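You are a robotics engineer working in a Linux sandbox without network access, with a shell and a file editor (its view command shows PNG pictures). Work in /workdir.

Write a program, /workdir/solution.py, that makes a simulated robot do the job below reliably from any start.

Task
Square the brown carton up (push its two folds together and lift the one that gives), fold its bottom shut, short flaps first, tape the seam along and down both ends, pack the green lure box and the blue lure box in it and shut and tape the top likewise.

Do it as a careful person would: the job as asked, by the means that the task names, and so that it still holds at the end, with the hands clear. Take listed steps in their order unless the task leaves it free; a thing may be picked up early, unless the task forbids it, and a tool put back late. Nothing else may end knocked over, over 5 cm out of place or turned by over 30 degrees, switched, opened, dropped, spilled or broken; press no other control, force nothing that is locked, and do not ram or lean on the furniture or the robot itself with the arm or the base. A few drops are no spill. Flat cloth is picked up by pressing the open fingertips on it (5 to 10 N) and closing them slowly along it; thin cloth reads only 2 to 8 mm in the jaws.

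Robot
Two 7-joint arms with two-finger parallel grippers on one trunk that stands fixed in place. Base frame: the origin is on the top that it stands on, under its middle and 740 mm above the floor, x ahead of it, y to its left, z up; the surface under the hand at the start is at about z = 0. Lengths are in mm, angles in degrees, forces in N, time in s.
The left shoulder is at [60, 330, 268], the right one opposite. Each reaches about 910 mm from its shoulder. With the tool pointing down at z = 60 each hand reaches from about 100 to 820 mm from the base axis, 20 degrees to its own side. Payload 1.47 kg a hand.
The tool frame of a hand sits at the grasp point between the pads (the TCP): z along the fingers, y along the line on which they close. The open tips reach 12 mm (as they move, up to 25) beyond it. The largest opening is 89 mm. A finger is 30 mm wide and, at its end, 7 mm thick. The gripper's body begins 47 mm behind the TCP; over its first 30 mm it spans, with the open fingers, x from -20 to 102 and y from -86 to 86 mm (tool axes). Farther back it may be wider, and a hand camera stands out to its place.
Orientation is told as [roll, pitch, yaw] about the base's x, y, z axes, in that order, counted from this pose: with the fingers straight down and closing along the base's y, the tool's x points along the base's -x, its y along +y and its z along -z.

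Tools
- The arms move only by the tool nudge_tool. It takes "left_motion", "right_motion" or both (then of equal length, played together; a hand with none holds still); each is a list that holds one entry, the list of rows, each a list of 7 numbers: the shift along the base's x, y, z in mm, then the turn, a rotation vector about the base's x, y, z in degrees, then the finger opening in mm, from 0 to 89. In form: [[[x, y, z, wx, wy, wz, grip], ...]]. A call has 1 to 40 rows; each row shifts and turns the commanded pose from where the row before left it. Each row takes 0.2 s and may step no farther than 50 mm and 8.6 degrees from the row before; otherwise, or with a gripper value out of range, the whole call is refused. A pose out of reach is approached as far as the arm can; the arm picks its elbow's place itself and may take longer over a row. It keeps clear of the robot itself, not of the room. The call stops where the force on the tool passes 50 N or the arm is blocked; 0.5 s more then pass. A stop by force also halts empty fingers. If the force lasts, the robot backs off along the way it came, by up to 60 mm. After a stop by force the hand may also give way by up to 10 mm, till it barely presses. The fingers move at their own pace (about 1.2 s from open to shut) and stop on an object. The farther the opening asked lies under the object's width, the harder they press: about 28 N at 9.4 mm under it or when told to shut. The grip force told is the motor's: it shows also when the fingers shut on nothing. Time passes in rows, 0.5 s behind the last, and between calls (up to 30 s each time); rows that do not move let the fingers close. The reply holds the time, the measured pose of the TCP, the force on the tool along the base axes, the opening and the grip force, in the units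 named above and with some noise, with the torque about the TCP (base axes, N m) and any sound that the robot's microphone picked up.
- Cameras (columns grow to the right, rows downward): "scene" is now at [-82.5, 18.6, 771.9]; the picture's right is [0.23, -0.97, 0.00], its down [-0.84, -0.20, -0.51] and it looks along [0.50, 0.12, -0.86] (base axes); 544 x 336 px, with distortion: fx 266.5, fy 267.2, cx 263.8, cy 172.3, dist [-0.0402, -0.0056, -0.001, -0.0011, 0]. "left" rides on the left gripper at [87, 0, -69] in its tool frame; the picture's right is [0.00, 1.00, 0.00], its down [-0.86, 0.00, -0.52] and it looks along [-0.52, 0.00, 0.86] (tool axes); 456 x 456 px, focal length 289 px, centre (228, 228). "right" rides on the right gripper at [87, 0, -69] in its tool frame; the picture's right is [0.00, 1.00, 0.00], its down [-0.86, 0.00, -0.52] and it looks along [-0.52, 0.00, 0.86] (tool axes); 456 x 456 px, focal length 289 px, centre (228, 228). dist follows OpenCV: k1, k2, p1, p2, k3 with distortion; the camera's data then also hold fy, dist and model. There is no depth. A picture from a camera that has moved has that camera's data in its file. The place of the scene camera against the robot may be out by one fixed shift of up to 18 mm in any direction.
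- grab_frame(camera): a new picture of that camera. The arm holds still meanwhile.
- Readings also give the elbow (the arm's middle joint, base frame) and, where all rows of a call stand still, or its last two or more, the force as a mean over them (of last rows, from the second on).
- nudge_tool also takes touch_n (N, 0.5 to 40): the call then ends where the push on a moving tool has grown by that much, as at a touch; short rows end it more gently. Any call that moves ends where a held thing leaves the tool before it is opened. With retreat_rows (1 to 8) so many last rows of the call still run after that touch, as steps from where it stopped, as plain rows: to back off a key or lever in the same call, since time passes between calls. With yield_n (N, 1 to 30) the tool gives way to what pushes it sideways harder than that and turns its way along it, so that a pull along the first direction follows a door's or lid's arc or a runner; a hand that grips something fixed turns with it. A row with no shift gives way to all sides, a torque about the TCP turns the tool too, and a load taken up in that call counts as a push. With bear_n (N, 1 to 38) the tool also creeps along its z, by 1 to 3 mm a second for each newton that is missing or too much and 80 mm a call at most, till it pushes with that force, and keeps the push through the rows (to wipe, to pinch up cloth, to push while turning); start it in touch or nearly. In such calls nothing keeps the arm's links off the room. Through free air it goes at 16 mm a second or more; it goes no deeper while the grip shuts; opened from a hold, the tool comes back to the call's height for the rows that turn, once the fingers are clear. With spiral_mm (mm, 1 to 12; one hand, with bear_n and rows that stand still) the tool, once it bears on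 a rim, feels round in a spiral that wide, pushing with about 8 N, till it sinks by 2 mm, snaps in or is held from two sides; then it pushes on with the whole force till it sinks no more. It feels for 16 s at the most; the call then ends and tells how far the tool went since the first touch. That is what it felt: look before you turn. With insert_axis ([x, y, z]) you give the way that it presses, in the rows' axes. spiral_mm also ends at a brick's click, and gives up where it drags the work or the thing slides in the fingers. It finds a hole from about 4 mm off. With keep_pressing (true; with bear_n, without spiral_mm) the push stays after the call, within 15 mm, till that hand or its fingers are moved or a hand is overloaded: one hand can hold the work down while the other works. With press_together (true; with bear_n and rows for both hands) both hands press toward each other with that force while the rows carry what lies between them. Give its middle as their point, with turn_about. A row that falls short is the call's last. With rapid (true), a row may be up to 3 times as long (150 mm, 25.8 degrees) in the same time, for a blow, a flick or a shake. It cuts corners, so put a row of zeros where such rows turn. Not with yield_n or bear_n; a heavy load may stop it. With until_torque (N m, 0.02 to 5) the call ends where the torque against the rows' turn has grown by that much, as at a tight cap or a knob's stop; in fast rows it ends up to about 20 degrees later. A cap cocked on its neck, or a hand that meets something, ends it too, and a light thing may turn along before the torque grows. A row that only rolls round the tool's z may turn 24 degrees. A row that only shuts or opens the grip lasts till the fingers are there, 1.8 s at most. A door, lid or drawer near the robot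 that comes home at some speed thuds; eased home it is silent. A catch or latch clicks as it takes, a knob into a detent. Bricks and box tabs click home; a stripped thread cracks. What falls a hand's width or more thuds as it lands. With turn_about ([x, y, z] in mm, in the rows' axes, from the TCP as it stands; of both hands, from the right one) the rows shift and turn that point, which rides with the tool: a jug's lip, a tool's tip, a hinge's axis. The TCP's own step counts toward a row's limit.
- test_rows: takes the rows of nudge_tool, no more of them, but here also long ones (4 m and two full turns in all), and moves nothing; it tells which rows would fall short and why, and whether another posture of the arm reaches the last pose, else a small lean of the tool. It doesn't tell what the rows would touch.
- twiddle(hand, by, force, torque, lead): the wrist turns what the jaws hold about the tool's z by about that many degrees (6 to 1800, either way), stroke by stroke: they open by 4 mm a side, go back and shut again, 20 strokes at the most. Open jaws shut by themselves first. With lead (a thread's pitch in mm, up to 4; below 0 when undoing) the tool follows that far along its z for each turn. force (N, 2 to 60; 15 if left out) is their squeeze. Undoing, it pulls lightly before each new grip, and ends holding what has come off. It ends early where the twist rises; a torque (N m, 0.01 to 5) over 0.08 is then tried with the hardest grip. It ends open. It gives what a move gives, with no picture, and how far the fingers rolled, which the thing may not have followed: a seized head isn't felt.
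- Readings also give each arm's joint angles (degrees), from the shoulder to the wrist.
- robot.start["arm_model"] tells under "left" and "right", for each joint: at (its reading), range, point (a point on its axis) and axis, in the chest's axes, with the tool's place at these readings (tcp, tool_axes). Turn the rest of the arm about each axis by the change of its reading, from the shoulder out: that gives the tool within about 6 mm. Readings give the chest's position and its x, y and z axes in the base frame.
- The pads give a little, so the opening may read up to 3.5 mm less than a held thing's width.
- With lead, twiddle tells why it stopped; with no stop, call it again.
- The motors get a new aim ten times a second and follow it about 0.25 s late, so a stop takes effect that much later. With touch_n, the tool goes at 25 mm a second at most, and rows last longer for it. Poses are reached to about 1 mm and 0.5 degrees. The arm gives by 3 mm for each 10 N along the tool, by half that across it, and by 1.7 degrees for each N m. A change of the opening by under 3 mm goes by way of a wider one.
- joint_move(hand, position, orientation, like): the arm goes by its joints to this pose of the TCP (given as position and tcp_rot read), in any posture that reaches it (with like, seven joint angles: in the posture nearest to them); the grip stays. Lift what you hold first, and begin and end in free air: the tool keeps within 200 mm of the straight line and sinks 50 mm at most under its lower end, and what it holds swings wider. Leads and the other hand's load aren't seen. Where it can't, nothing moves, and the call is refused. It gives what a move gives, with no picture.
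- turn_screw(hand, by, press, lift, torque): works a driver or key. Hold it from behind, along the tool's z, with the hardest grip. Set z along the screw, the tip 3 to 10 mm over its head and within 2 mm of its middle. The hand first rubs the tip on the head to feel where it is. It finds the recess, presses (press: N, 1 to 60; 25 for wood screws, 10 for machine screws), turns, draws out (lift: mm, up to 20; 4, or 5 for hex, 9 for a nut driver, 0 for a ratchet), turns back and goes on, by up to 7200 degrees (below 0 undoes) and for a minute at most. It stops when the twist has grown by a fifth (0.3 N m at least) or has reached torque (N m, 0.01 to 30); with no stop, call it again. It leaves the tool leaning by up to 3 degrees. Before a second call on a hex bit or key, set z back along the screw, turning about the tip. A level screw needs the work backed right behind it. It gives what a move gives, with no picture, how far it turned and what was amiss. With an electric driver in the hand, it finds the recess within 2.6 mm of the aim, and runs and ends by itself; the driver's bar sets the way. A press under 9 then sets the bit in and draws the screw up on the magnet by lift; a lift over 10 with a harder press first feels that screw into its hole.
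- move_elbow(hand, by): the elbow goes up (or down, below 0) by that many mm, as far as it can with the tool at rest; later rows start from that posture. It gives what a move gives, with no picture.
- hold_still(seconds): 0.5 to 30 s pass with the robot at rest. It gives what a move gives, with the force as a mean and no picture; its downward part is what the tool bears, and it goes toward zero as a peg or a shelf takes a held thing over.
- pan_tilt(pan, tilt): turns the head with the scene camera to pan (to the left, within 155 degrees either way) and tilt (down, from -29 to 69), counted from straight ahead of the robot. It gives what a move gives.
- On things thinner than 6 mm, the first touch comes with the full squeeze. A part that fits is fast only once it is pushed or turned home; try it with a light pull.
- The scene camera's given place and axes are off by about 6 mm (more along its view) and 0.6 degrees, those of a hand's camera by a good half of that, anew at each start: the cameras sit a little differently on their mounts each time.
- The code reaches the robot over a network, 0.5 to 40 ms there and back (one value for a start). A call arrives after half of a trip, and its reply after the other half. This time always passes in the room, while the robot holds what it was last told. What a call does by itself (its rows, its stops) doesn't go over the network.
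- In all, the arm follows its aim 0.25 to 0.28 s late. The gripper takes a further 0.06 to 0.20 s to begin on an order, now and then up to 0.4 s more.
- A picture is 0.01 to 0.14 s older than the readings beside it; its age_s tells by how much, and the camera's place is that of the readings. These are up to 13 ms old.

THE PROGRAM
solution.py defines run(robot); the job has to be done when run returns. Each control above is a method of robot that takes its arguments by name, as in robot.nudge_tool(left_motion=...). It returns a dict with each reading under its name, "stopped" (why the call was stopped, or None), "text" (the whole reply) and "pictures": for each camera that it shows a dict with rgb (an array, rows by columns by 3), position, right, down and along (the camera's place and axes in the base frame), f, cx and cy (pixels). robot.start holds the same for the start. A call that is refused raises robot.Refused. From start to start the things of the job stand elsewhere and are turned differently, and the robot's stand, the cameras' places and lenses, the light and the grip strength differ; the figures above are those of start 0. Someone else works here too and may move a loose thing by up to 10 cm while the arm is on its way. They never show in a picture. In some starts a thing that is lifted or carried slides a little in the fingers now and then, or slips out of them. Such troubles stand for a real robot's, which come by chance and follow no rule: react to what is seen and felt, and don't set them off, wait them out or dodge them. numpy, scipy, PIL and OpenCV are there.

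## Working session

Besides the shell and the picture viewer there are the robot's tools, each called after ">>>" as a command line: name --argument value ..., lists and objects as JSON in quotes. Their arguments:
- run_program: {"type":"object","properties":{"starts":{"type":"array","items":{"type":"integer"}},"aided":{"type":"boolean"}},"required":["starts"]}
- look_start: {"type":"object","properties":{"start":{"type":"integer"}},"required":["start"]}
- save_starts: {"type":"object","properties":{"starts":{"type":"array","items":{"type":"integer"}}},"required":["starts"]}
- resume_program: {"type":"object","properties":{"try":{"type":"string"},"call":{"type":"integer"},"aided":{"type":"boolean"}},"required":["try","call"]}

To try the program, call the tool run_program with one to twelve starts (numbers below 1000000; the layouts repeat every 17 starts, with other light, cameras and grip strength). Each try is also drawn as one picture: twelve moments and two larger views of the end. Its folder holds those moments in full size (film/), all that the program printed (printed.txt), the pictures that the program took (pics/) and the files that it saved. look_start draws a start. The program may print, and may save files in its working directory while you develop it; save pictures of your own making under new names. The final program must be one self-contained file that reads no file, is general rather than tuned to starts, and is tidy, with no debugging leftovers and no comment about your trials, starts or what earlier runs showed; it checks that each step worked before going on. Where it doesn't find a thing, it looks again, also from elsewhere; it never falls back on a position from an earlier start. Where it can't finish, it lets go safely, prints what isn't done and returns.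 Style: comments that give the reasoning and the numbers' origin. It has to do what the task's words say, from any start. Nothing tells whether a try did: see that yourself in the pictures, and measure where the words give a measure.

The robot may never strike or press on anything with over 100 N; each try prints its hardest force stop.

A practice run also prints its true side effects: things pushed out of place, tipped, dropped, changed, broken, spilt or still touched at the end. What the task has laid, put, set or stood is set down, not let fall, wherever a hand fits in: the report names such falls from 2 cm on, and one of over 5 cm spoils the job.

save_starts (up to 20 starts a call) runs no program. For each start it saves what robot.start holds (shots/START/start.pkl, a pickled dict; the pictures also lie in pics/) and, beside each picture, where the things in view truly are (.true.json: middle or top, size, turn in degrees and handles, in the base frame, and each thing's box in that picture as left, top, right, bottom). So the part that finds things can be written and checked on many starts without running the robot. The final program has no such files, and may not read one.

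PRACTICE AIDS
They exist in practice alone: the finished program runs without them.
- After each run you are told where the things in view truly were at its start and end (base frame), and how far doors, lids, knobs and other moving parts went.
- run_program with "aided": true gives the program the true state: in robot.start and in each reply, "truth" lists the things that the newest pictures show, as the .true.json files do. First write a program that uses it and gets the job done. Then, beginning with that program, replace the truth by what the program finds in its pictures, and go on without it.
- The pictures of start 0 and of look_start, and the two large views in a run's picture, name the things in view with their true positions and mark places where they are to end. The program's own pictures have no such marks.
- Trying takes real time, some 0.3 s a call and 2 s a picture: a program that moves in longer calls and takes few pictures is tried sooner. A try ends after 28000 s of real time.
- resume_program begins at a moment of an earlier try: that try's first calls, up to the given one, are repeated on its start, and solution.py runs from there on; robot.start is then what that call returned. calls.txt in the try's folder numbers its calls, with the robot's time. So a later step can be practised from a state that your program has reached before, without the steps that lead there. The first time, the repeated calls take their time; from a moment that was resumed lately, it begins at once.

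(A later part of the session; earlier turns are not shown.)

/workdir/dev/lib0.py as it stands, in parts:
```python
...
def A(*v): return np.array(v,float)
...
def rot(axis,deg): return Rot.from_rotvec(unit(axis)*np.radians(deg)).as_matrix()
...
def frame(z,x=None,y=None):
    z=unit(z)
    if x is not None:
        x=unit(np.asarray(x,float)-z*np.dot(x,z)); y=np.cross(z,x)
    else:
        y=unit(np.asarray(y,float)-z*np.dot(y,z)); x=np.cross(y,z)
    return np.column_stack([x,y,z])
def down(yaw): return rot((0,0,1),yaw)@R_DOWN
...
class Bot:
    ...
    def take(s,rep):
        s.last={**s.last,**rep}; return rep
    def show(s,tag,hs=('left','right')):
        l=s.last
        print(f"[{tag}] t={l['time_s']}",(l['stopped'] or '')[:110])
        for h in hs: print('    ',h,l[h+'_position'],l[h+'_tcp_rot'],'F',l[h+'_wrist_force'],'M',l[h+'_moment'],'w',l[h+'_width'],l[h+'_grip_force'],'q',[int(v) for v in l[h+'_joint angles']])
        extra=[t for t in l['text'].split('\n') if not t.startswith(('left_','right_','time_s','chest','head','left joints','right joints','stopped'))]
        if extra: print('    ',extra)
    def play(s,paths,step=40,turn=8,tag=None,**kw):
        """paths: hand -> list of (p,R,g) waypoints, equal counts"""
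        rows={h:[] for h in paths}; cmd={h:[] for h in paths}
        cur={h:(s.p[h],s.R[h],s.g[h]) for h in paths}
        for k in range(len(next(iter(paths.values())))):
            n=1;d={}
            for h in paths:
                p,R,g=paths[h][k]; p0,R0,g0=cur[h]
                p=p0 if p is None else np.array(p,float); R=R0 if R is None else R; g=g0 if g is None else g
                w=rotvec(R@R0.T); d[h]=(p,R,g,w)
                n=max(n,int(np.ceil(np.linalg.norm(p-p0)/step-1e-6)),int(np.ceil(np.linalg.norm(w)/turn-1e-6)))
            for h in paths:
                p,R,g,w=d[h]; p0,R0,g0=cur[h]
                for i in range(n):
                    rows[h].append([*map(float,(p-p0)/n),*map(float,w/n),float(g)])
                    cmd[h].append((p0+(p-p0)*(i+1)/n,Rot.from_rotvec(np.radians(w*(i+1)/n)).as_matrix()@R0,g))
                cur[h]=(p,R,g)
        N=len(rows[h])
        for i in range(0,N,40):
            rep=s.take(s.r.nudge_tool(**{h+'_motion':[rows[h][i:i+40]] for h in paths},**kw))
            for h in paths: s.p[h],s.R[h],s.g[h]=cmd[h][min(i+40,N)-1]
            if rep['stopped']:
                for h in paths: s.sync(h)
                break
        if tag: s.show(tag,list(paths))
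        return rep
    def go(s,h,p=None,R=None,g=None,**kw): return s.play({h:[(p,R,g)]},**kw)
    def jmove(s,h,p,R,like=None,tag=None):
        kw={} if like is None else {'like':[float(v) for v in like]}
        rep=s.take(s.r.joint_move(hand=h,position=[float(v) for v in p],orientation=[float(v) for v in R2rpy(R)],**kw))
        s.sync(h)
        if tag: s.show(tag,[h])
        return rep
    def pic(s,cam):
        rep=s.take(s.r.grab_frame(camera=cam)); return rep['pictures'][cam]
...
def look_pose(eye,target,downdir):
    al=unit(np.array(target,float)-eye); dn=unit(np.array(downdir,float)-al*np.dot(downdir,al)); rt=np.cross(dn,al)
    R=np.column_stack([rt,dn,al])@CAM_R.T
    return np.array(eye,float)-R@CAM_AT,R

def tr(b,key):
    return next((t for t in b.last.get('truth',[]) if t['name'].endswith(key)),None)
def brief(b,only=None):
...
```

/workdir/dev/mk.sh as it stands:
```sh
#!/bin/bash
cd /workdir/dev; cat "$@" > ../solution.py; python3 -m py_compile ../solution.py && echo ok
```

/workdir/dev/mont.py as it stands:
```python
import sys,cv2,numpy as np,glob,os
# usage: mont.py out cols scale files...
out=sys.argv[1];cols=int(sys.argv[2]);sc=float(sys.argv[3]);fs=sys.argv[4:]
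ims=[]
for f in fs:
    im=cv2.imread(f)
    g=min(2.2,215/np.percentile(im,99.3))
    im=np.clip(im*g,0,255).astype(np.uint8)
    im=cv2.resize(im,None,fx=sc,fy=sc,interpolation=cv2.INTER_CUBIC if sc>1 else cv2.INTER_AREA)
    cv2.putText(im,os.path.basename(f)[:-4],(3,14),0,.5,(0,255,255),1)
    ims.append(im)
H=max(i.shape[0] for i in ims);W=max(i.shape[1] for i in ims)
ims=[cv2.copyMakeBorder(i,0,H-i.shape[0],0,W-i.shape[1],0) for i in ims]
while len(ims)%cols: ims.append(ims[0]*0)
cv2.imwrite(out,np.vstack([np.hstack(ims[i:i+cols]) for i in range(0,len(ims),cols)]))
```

View /workdir/v/a.png

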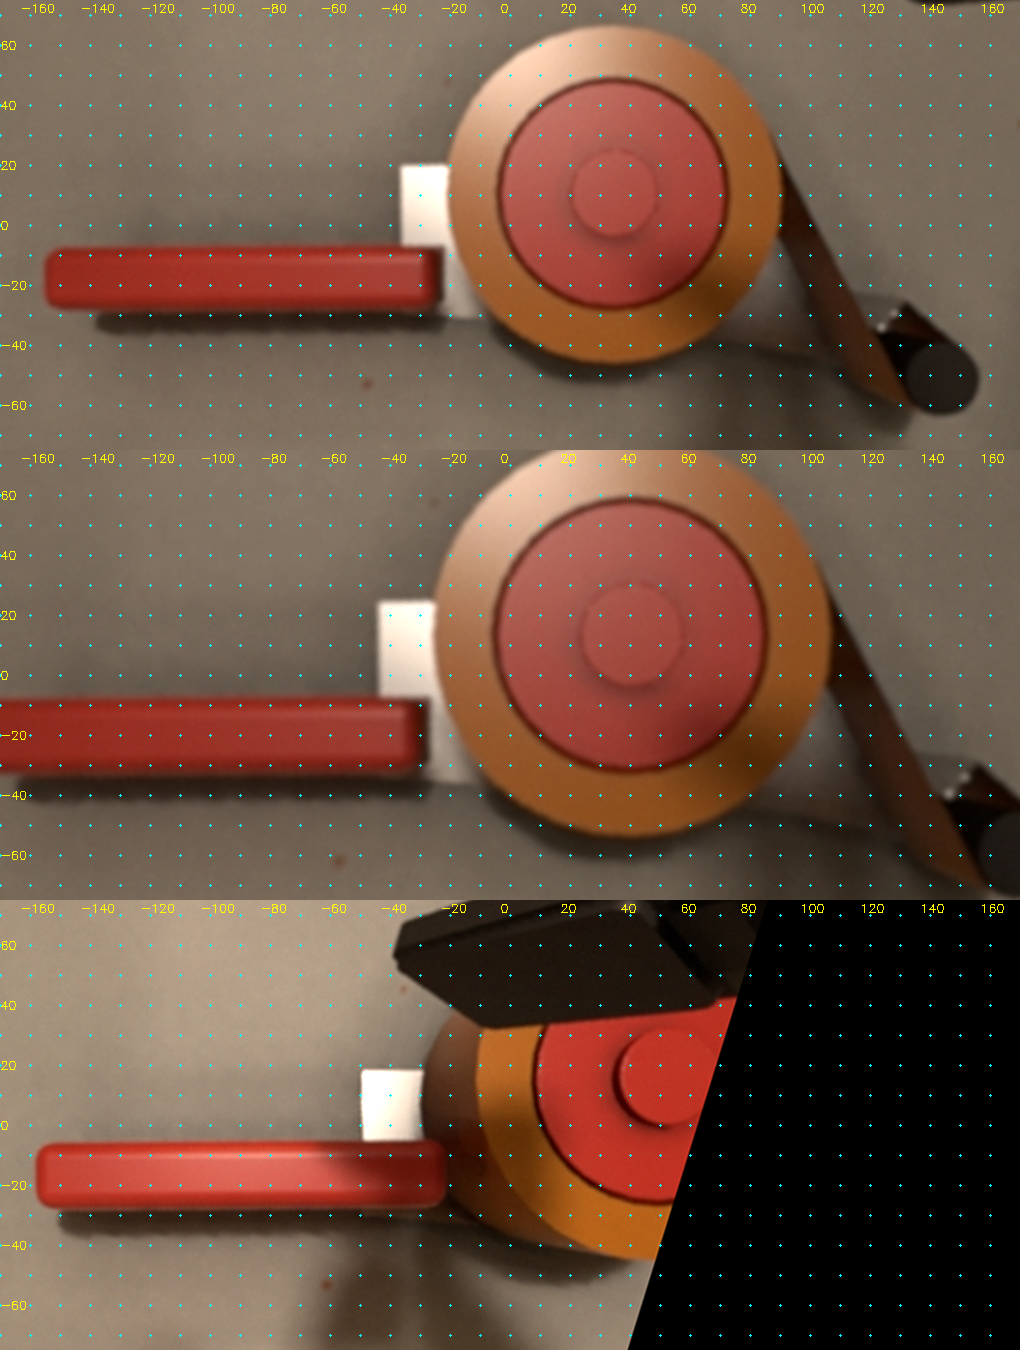

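View /workdir/v/b.png

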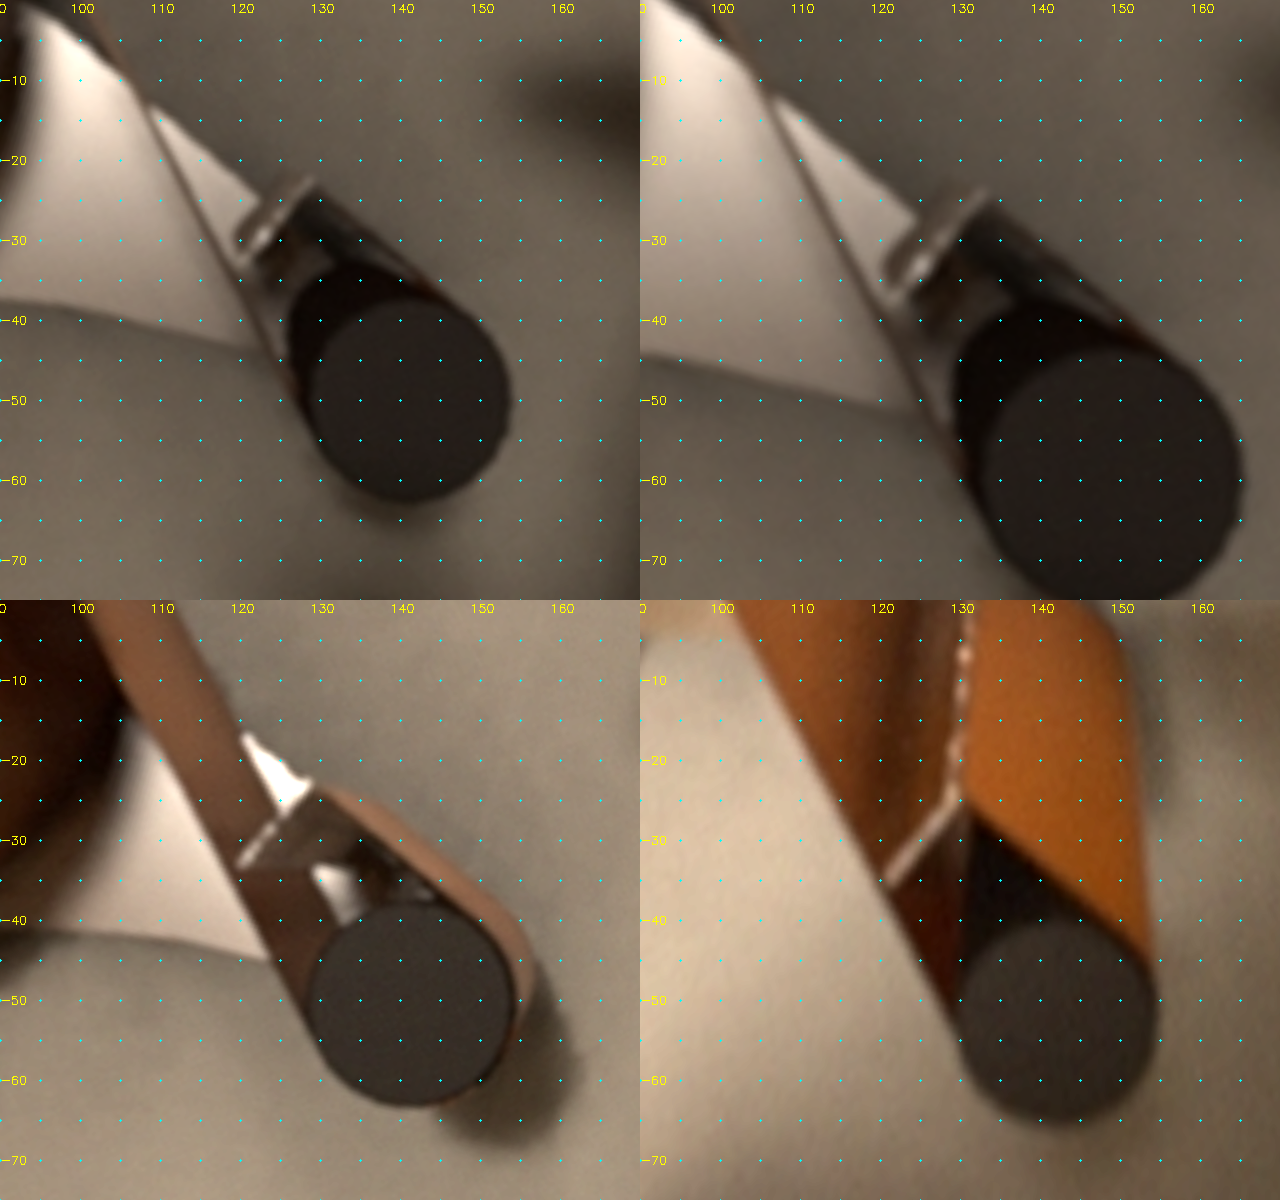

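```bash
cd /workdir/dev && cat >> lib0.py <<'EOF'
def gunframe(b):
    t=tr(b,'tape gun'); a=rot(Z,t['yaw'])@X
    return A(*t['centre']),a,np.cross(Z,a)
def hold(b,t=1,tag=None,hs=('left','right')):
    b.take(b.r.hold_still(seconds=t))
    if tag: b.show(tag,hs)
def gun_pose(roller,s,h,grip=-50,beta=0):
    """tool pose for roller centre, travel dir s, handle elevation h"""
    hd=s*np.cos(np.radians(h))+Z*np.sin(np.radians(h)); a=-hd; c=np.cross(Z,s); bb=np.cross(c,a)
    return np.array(roller,float)+a*(grip-141)+bb*33, rot(bb,-beta)@frame(-c,x=-a)
EOF
cat > e6.py <<'EOF'
def run(robot):
    b=Bot(robot)
    b.take(robot.pan_tilt(pan=-10,tilt=60))
    b.go('left',(330,200,300))
    b.go('right',(330,-450,250),down(0))
    b.pic('right'); o,a,bb=gunframe(b)
    g=o-50*a-17*bb; R=frame(-Z,x=-a)
    b.go('right',g+Z*100,R,g=55,tag='above')
    b.go('right',g+Z*2,step=15,tag='down')
    b.go('right',g=0); hold(b,1,'grip',['right']); b.pic('right')
    b.go('right',g+Z*100,step=15); hold(b,1,'lifted',['right']); b.pic('right');brief(b,'red')
    b.go('right',(330,-450,280),down(0),tag='up')
    s=-Y
    b.go('right',*gun_pose(A(360,-80,70),s,60),tag='ready'); hold(b,1,'ready',['right'])
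    p,R=look_pose(A(200,20,170),A(360,-110,20),A(.7,-.7,-.2))
    b.go('left',p,R,tag='look'); b.pic('left'); b.pic('scene'); b.pic('right');brief(b,'red')
    b.go('right',*gun_pose(A(360,-80,22),s,60))
    b.go('right',*gun_pose(A(360,-80,0),s,60),step=2,touch_n=4,tag='touch')
    b.go('right',b.p['right']-Z*2);hold(b,1,'press',['right']); b.pic('left')
    for k in range(4):
        b.go('right',b.p['right']+s*25,step=8,tag='roll'); b.pic('left')
    b.go('right',b.p['right']+Z*30+s*20,step=8,tag='lift'); b.pic('left')
    b.pic('scene')
EOF
./mk.sh lib0.py kin.py e6.py
```

```text
ok
```

>>> run_program --starts '[7]' --aided true

```text
start 7: the program ran to its end; ended at 37 s after 35 calls; force stops 0; side effects: none; picture: runs/012_start7/film.png
truly, at the start (base frame, mm): green lure box middle [192.0, 120.0, 16.0], turned 162.0 degrees; brown carton inside top [113.0, -149.0, 79.0], turned -72.0 degrees; blue lure box middle [249.0, 267.0, 16.0], turned 92.0 degrees; carton leaflet middle [596.0, -173.0, 133.0], turned -96.0 degrees; brown carton back top flap middle [272.0, -254.0, 11.0], turned to 0.0 degrees (shut 90.0, open 0.0); yellow wiping cloth middle [581.0, 176.0, 22.0]; brown carton back wall middle [195.0, -280.0, 11.0], turned to 178.0 degrees (shut 90.0, open 0.0); brown carton front top flap middle [225.0, -112.0, 2.0], turned to 0.0 degrees (shut 90.0, open 0.0); brown carton left top flap middle [210.0, -80.0, 8.0], turned to 0.0 degrees (shut 90.0, open 0.0); red sock middle [437.0, 363.0, 22.0]; red tape gun middle [275.0, -505.0, 29.0], turned 17.0 degrees; washing basket middle [622.0, 264.0, 25.0], turned -90.0 degrees; brown carton back bottom flap middle [118.0, -305.0, 11.0], turned to 0.0 degrees (shut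 90.0, open 0.0); brown carton left wall middle [137.0, -104.0, 8.0], turned to 2.0 degrees (shut 90.0, open 0.0); blue wiping cloth middle [623.0, 319.0, 21.0]
truly, at the end (base frame, mm): green lure box middle [192.0, 120.0, 16.0], turned 162.0 degrees; brown carton inside top [113.0, -149.0, 79.0], turned -72.0 degrees; blue lure box middle [249.0, 267.0, 16.0], turned 92.0 degrees; brown carton left top flap middle [210.0, -80.0, 8.0], turned to 0.0 degrees (shut 90.0, open 0.0); brown carton front top flap middle [225.0, -112.0, 2.0], turned to 0.0 degrees (shut 90.0, open 0.0); brown carton left wall middle [137.0, -104.0, 8.0], turned to 2.0 degrees (shut 90.0, open 0.0); brown carton back top flap middle [272.0, -254.0, 11.0], turned to 0.0 degrees (shut 90.0, open 0.0); brown carton left bottom flap middle [63.0, -129.0, 8.0], turned to 0.0 degrees (shut 90.0, open 0.0); brown carton front bottom flap middle [71.0, -163.0, 2.0], turned to 0.0 degrees (shut 90.0, open 0.0); brown carton back wall middle [195.0, -280.0, 11.0], turned to 178.0 degrees (shut 90.0, open 0.0); brown carton back bottom flap middle [118.0, -305.0, 11.0], turned to 0.0 degrees (shut 90.0, open 0.0); carton leaflet middle [603.0, -189.0, 133.0], turned -96.0 degrees; yellow wiping cloth middle [581.0, 176.0, 22.0]; red tape gun middle [275.0, -505.0, 29.0], turned 17.0 degrees
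truly, parts that move: brown carton back top flap turns from 90 (shut) to 0 (open) degrees: 0 at the start, 0 to 0 on the way, 0 at the end; brown carton back wall turns from 90 (shut) to 0 (open) degrees: 178 at the start, 178 to 178 on the way, 178 at the end; brown carton front top flap turns from 90 (shut) to 0 (open) degrees: 0 at the start, 0 to 0 on the way, 0 at the end; brown carton left top flap turns from 90 (shut) to 0 (open) degrees: 0 at the start, 0 to 0 on the way, 0 at the end; brown carton back bottom flap turns from 90 (shut) to 0 (open) degrees: 0 at the start, 0 to 0 on the way, 0 at the end; brown carton left wall turns from 90 (shut) to 0 (open) degrees: 2 at the start, 2 to 2 on the way, 2 at the end; brown carton right top flap turns from 90 (shut) to 0 (open) degrees: -0 at the start, -0 to -0 on the way, -0 at the end; brown carton right wall turns from 90 (shut) to 0 (open) degrees: 2 at the start, 2 to 2 on the way, 2 at the end
```

```bash
cd /workdir; dev/pr; P=$(ls -d runs/* | tail -1)/pics; ls $P/*.png | xargs -n1 basename | tr '\n' ' '; python3 dev/mont.py v/a.png 4 1 $(ls $P/*.png | tail -12)
```

```text
/workdir/runs/012_start7
[above] t=7.1 
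     right [244.5, -525.4, 146.4] [-0.1, 0.3, 14.4] F [-0.7, -0.7, -0.8] M [-0.01, 0.0, -0.01] w 54.8 0.0 q [47, -115, -57, 153, -72, 127, -175]
     ['right hand out of reach, approached as far as the arm can: row 5 (row 5: joint 2, 7 at its end (1 is at the shoulder); short by 25.0 mm and 3.0 degrees)']
[down] t=7.8 
     right [244.7, -523.9, 139.9] [-0.1, 0.3, 14.4] F [0.4, 1.7, -0.4] M [0.0, -0.04, 0.02] w 54.8 0.0 q [46, -116, -58, 154, -73, 127, -175]
     ['right hand out of reach, approached as far as the arm can: row 1 (row 1: joint 2, 7 at its end (1 is at the shoulder); short by 9.0 mm and 0.0 degrees)']
[grip] t=10.9 
     right [244.7, -524.0, 139.9] [0.0, 0.5, 14.4] F [-0.1, -0.2, -0.1] M [0.02, -0.01, 0.02] w 0.0 16.8 q [46, -116, -58, 153, -73, 127, -175]
[lifted] t=14.3 
     right [246.6, -522.0, 237.6] [0.0, 0.5, 14.4] F [0.4, -0.1, 0.1] M [-0.01, -0.03, -0.01] w 0.0 17.3 q [53, -98, -44, 142, -56, 124, -172]
      T 
[up] t=15.9 
     right [343.8, -435.4, 389.1] [0.1, 0.7, -2.6] F [0.3, -0.1, 0.0] M [0.01, 0.01, 0.03] w 0.0 17.3 q [70, -63, -40, 114, -39, 116, -147]
[ready] t=18.8 
     right [374.7, -132.3, 357.0] [90.7, 62.8, 91.0] F [0.4, -0.6, -0.2] M [0.0, 0.03, -0.04] w 0.0 17.3 q [155, -65, -105, 74, 20, 135, -126]
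[ready] t=20.3 
     right [373.9, -132.5, 357.0] [90.8, 62.9, 90.9] F [-0.2, -0.2, 0.0] M [0.01, -0.03, -0.02] w 0.0 17.3 q [154, -65, -105, 75, 20, 135, -126]
[look] t=23.2 
     left [274.4, -52.5, 138.7] [11.8, -21.3, -51.7] F [0.6, 0.0, 1.1] M [0.0, 0.03, -0.03] w 89.0 0.0 q [52, -6, 12, 146, -34, 26, -135]
      T 
[touch] t=27.6 stopped in row 14 (right hand): the arm was blocked (forearm on something outside); the commanded pose is now 
     right [372.9, -133.1, 315.9] [85.8, 61.6, 86.6] F [-0.6, 0.3, 0.4] M [-0.02, 0.0, -0.01] w 0.0 17.0 q [154, -68, -105, 77, 13, 132, -132]
     ['the right forearm leant on something, up to 54 N', 'hardest press of base, trunk or arm so far: 54 N', 'stops so far: 2']
[press] t=29.8 
     right [372.2, -133.8, 315.2] [85.7, 61.5, 86.5] F [0.5, 0.2, 0.7] M [0.0, 0.01, 0.01] w 0.0 17.5 q [154, -68, -105, 77, 13, 132, -132]
     ['the right forearm leant on something, up to 8 N', 'hardest press of base, trunk or arm so far: 54 N', 'stops so far: 2']
[roll] t=31.1 
     right [372.6, -159.1, 312.1] [86.1, 61.6, 86.8] F [0.3, 0.7, -0.3] M [0.02, -0.02, 0.02] w 0.0 17.3 q [150, -68, -104, 79, 12, 134, -133]
     ['the right forearm leant on something, up to 8 N', 'hardest press of base, trunk or arm so far: 54 N', 'stops so far: 2']
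[roll] t=32.5 
     right [374.6, -182.6, 314.6] [85.9, 61.5, 86.7] F [0.3, 0.0, -0.4] M [0.0, 0.0, -0.02] w 0.0 16.7 q [147, -67, -104, 79, 12, 136, -134]
     ['hardest press of base, trunk or arm so far: 54 N', 'stops so far: 2']
[roll] t=33.9 
     right [373.9, -207.2, 313.1] [85.8, 61.5, 86.6] F [-0.3, -0.3, 0.8] M [0.0, -0.02, 0.02] w 0.0 17.7 q [144, -67, -104, 81, 10, 138, -135]
     ['the right forearm leant on something, up to 4 N', 'hardest press of base, trunk or arm so far: 54 N', 'stops so far: 2']
[roll] t=35.2 
     right [373.2, -233.1, 313.4] [86.1, 61.5, 86.8] F [-0.7, 1.2, -0.2] M [-0.02, 0.0, 0.01] w 0.0 17.2 q [141, -66, -104, 82, 10, 140, -136]
     ['the right forearm leant on something, up to 6 N', 'hardest press of base, trunk or arm so far: 54 N', 'stops so far: 2']
[lift] t=36.8 
     right [371.7, -252.7, 343.8] [86.0, 61.6, 86.7] F [0.5, 0.4, -0.1] M [0.0, -0.03, 0.0] w 0.0 17.1 q [139, -64, -103, 81, 13, 143, -134]
     ['hardest press of base, trunk or arm so far: 54 N', 'stops so far: 2']
000_left.png 000_right.png 000_scene.png 004_right.png 010_right.png 014_right.png 020_left.png 021_scene.png 022_right.png 028_left.png 030_left.png 032_left.png 035_left.png 037_left.png 039_left.png 040_scene.png 
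```

View /workdir/v/a.png

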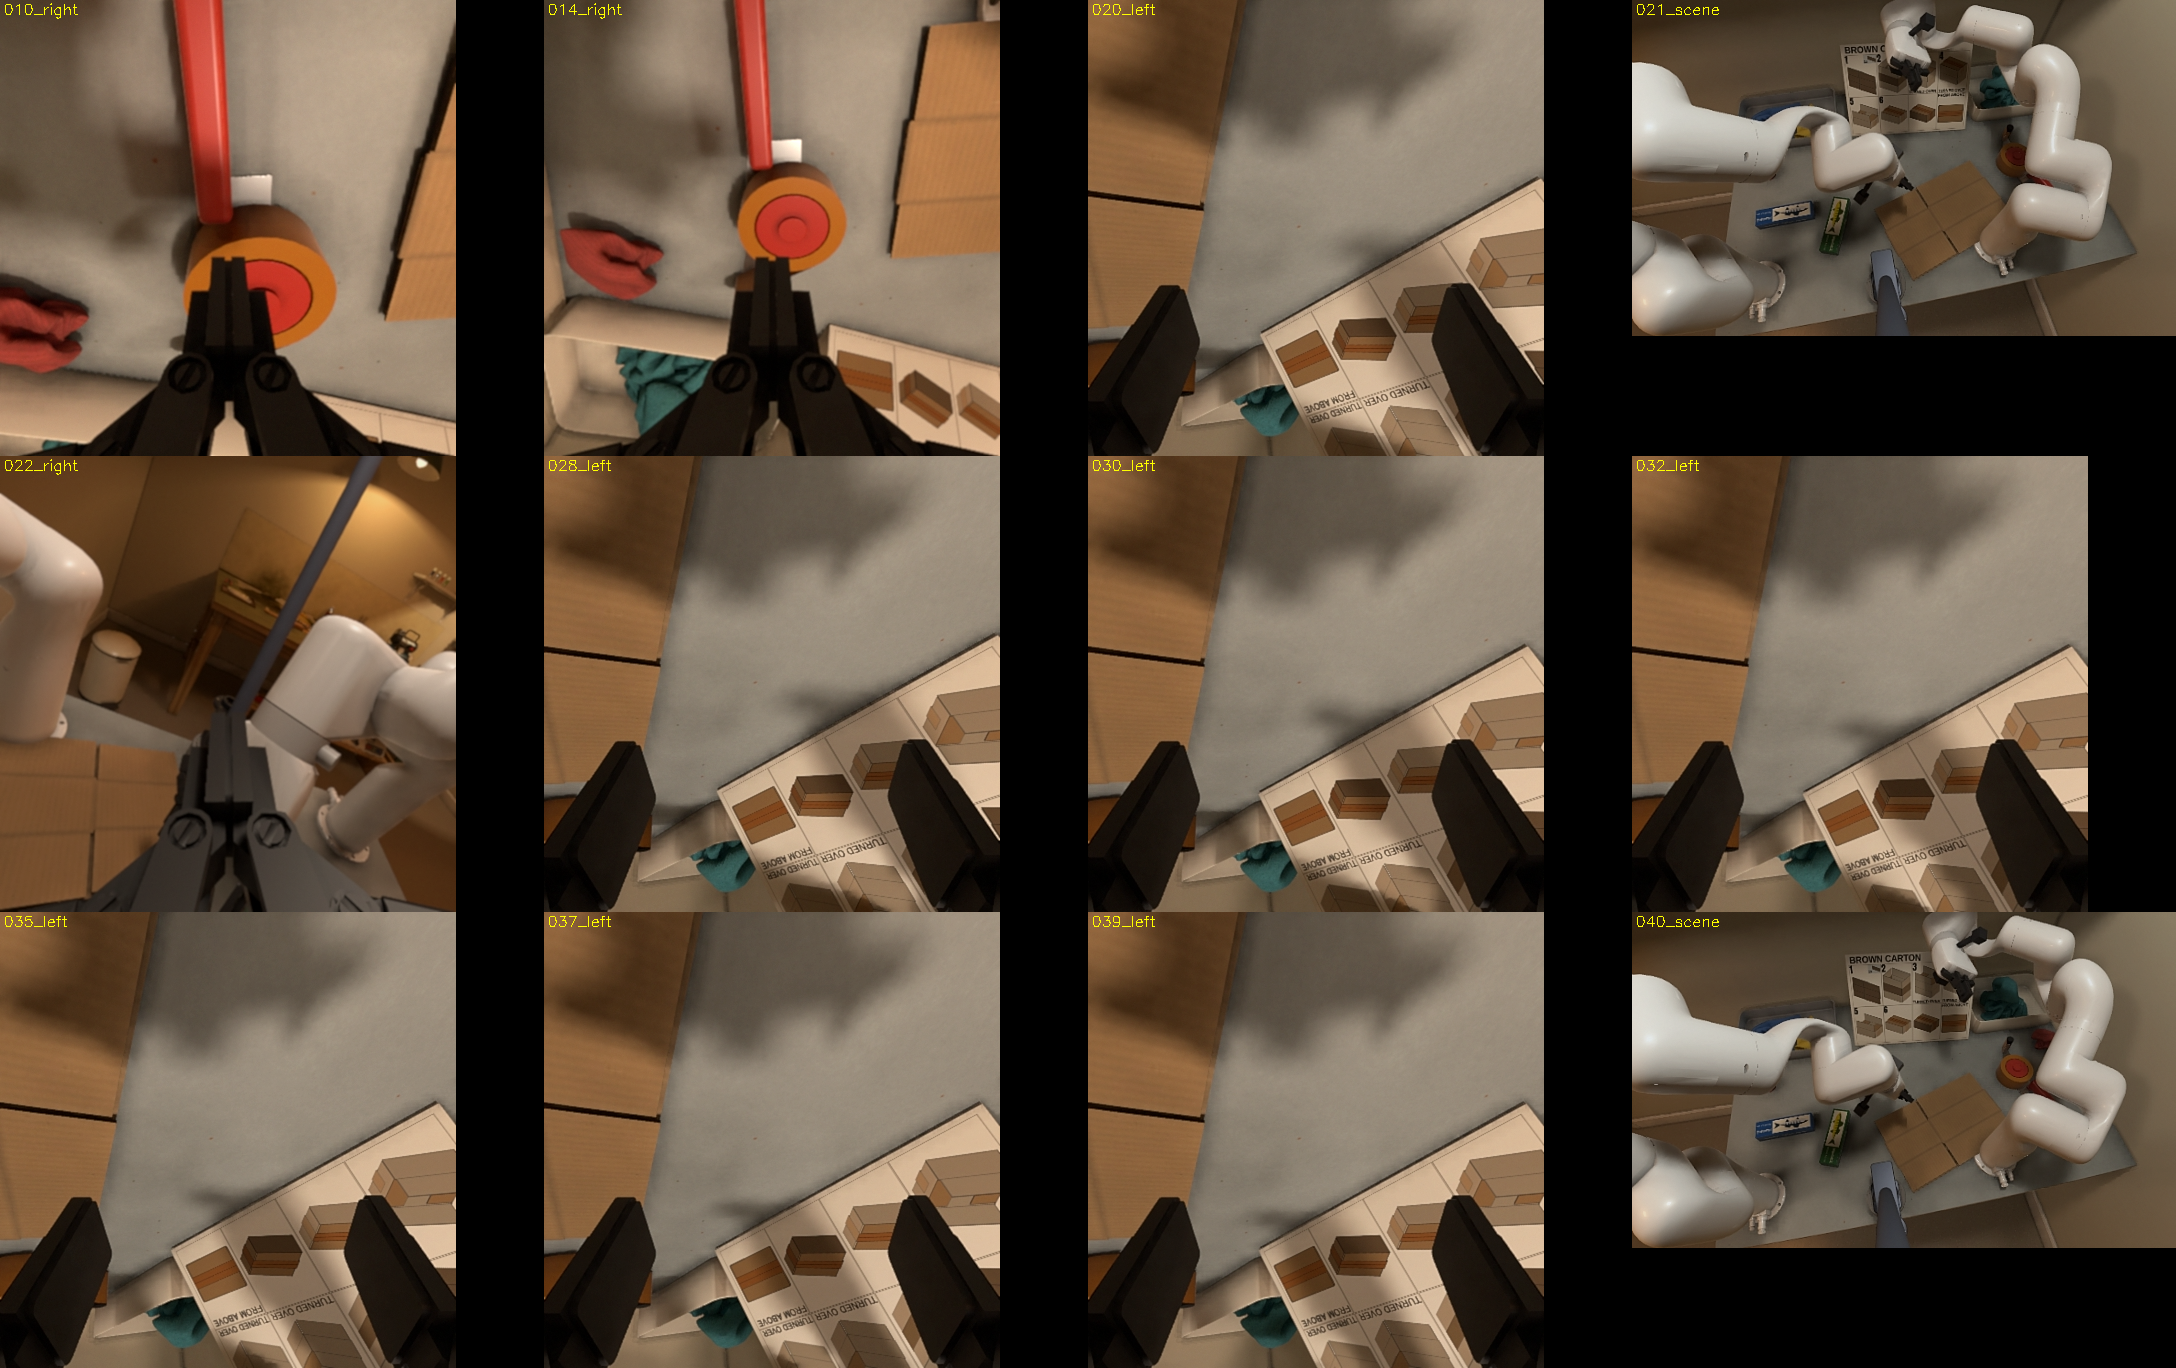

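```bash
cd /workdir/dev && python3 - <<'EOF'
s=open('lib0.py').read()
s=s.replace("""            if rep['stopped']:
""","""            if rep['stopped'] or 'out of reach' in rep['text']:
""")
open('lib0.py','w').write(s)
EOF
cat > e7.py <<'EOF'
def run(robot):
    b=Bot(robot); D=[]
    b.take(robot.pan_tilt(pan=0,tilt=55))
    b.jmove('left',(330,200,300),down(180),like=[25,-20,0,120,0,70,0],tag='l')
    b.jmove('right',(330,-200,300),down(180),like=[25,-20,0,120,0,70,0],tag='r')
    rs=np.random.RandomState(1)
    for k in range(24):
        q={h:b.last[h+'_joint angles'] for h in('left','right')}
        P={}
        for h,sg in(('left',1),('right',-1)):
            R=Rot.from_rotvec(np.radians(rs.uniform(-1,1,3)*[30,30,0])).as_matrix()@down(180+rs.uniform(-60,60))
            P[h]=[(A(rs.uniform(250,380),sg*rs.uniform(130,300),rs.uniform(180,380)),R,None)]
        rep=b.play(P,tag=str(k))
        for h in P: D.append((h,q[h],b.last[h+'_joint angles'],rep['text']))
    for h in('left','right'):
        for by in(-40,80):
            b.take(robot.move_elbow(hand=h,by=by)); b.show('elbow',[h])
    pickle.dump((D,robot.start['arm_model']),open('d.pkl','wb'))
    b.jmove('left',(330,50,200),down(180),like=[25,-20,0,120,0,70,0],tag='l')
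    p,R=look_pose(A(330,-210,270),A(330,50,270),-Z)
    b.jmove('right',(330,-200,300),down(180),like=[25,-20,0,120,0,70,0],tag='r')
    b.go('right',p,R,tag='look')
    b.pic('right')
    b.go('left',R=down(90),tag='l');b.pic('right')
    for g in(55,20,0):
        b.go('left',g=g);hold(b,1);b.pic('right')
    b.go('left',R=down(180),tag='l');b.pic('right');b.pic('scene')
EOF
./mk.sh lib0.py kin.py e7.py
```

```text
ok
```

>>> run_program --starts '[7]'

```text
start 7: the program ran to its end; ended at 94 s after 49 calls; force stops 0; side effects: none; picture: runs/013_start7/film.png
truly, at the start (base frame, mm): green lure box middle [192.0, 120.0, 16.0], turned 162.0 degrees; brown carton inside top [113.0, -149.0, 79.0], turned -72.0 degrees; blue lure box middle [249.0, 267.0, 16.0], turned 92.0 degrees; carton leaflet middle [596.0, -173.0, 133.0], turned -96.0 degrees; brown carton back top flap middle [272.0, -254.0, 11.0], turned to 0.0 degrees (shut 90.0, open 0.0); yellow wiping cloth middle [581.0, 176.0, 22.0]; brown carton back wall middle [195.0, -280.0, 11.0], turned to 178.0 degrees (shut 90.0, open 0.0); brown carton front top flap middle [225.0, -112.0, 2.0], turned to 0.0 degrees (shut 90.0, open 0.0); brown carton left top flap middle [210.0, -80.0, 8.0], turned to 0.0 degrees (shut 90.0, open 0.0); red sock middle [437.0, 363.0, 22.0]; red tape gun middle [275.0, -505.0, 29.0], turned 17.0 degrees; washing basket middle [622.0, 264.0, 25.0], turned -90.0 degrees; brown carton back bottom flap middle [118.0, -305.0, 11.0], turned to 0.0 degrees (shut 90.0, open 0.0); brown carton left wall middle [137.0, -104.0, 8.0], turned to 2.0 degrees (shut 90.0, open 0.0); blue wiping cloth middle [623.0, 319.0, 21.0]
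truly, at the end (base frame, mm): green lure box middle [192.0, 120.0, 16.0], turned 162.0 degrees; brown carton inside top [113.0, -149.0, 79.0], turned -72.0 degrees; blue lure box middle [249.0, 267.0, 16.0], turned 92.0 degrees; brown carton left top flap middle [210.0, -80.0, 8.0], turned to 0.0 degrees (shut 90.0, open 0.0); brown carton front top flap middle [225.0, -112.0, 2.0], turned to 0.0 degrees (shut 90.0, open 0.0); brown carton back top flap middle [272.0, -254.0, 11.0], turned to 0.0 degrees (shut 90.0, open 0.0); brown carton left wall middle [137.0, -104.0, 8.0], turned to 2.0 degrees (shut 90.0, open 0.0); carton leaflet middle [596.0, -173.0, 133.0], turned -96.0 degrees; brown carton back wall middle [195.0, -280.0, 11.0], turned to 178.0 degrees (shut 90.0, open 0.0); yellow wiping cloth middle [581.0, 176.0, 22.0]; brown carton left bottom flap middle [63.0, -129.0, 8.0], turned to 0.0 degrees (shut 90.0, open 0.0); brown carton front bottom flap middle [71.0, -163.0, 2.0], turned to 0.0 degrees (shut 90.0, open 0.0); brown carton back bottom flap middle [118.0, -305.0, 11.0], turned to 0.0 degrees (shut 90.0, open 0.0); red sock middle [437.0, 363.0, 22.0]; washing basket middle [622.0, 264.0, 25.0], turned -90.0 degrees; red tape gun middle [275.0, -505.0, 29.0], turned 17.0 degrees
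truly, parts that move: brown carton back top flap turns from 90 (shut) to 0 (open) degrees: 0 at the start, 0 to 0 on the way, 0 at the end; brown carton back wall turns from 90 (shut) to 0 (open) degrees: 178 at the start, 178 to 178 on the way, 178 at the end; brown carton front top flap turns from 90 (shut) to 0 (open) degrees: 0 at the start, 0 to 0 on the way, 0 at the end; brown carton left top flap turns from 90 (shut) to 0 (open) degrees: 0 at the start, 0 to 0 on the way, 0 at the end; brown carton back bottom flap turns from 90 (shut) to 0 (open) degrees: 0 at the start, 0 to 0 on the way, 0 at the end; brown carton left wall turns from 90 (shut) to 0 (open) degrees: 2 at the start, 2 to 2 on the way, 2 at the end; brown carton front bottom flap turns from 90 (shut) to 0 (open) degrees: 0 at the start, 0 to 0 on the way, 0 at the end; brown carton left bottom flap turns from 90 (shut) to 0 (open) degrees: 0 at the start, 0 to 0 on the way, 0 at the end
```

```bash
cd /workdir; dev/pr | sed 's/F \[.*w / /' | (head -12; echo ...; tail -22); P=$(ls -d runs/* | tail -1)/pics; python3 dev/mont.py v/a.png 4 1 $(ls $P/*.png | tail -7)
```

```text
/workdir/runs/013_start7
[l] t=5.1 
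     left [330.1, 199.9, 300.2] [0.1, 0.1, -180.0]  89.0 0.2 q [20, -35, 4, 136, 2, 78, 23]
[r] t=9.0 
     right [329.9, -199.7, 300.1] [0.1, 0.1, 179.9]  88.8 0.1 q [20, -35, 4, 136, 2, 78, 23]
[0] t=10.3 
     left [269.2, 143.4, 217.9] [9.7, -10.0, 155.2]  89.0 0.1 q [30, -30, 2, 146, 12, 73, 3]
     right [339.0, -163.4, 355.6] [8.1, 7.5, 171.0]  88.8 0.0 q [17, -30, 15, 124, -3, 85, 40]
[1] t=12.5 
     left [267.0, 162.0, 340.0] [27.2, -13.4, -176.2]  89.0 0.3 q [21, -45, -6, 140, 25, 86, 22]
     right [366.8, -145.4, 188.8] [-12.9, 27.6, -137.5]  88.8 0.1 q [45, -36, -24, 162, 14, 30, -34]
[2] t=15.8 
...
```

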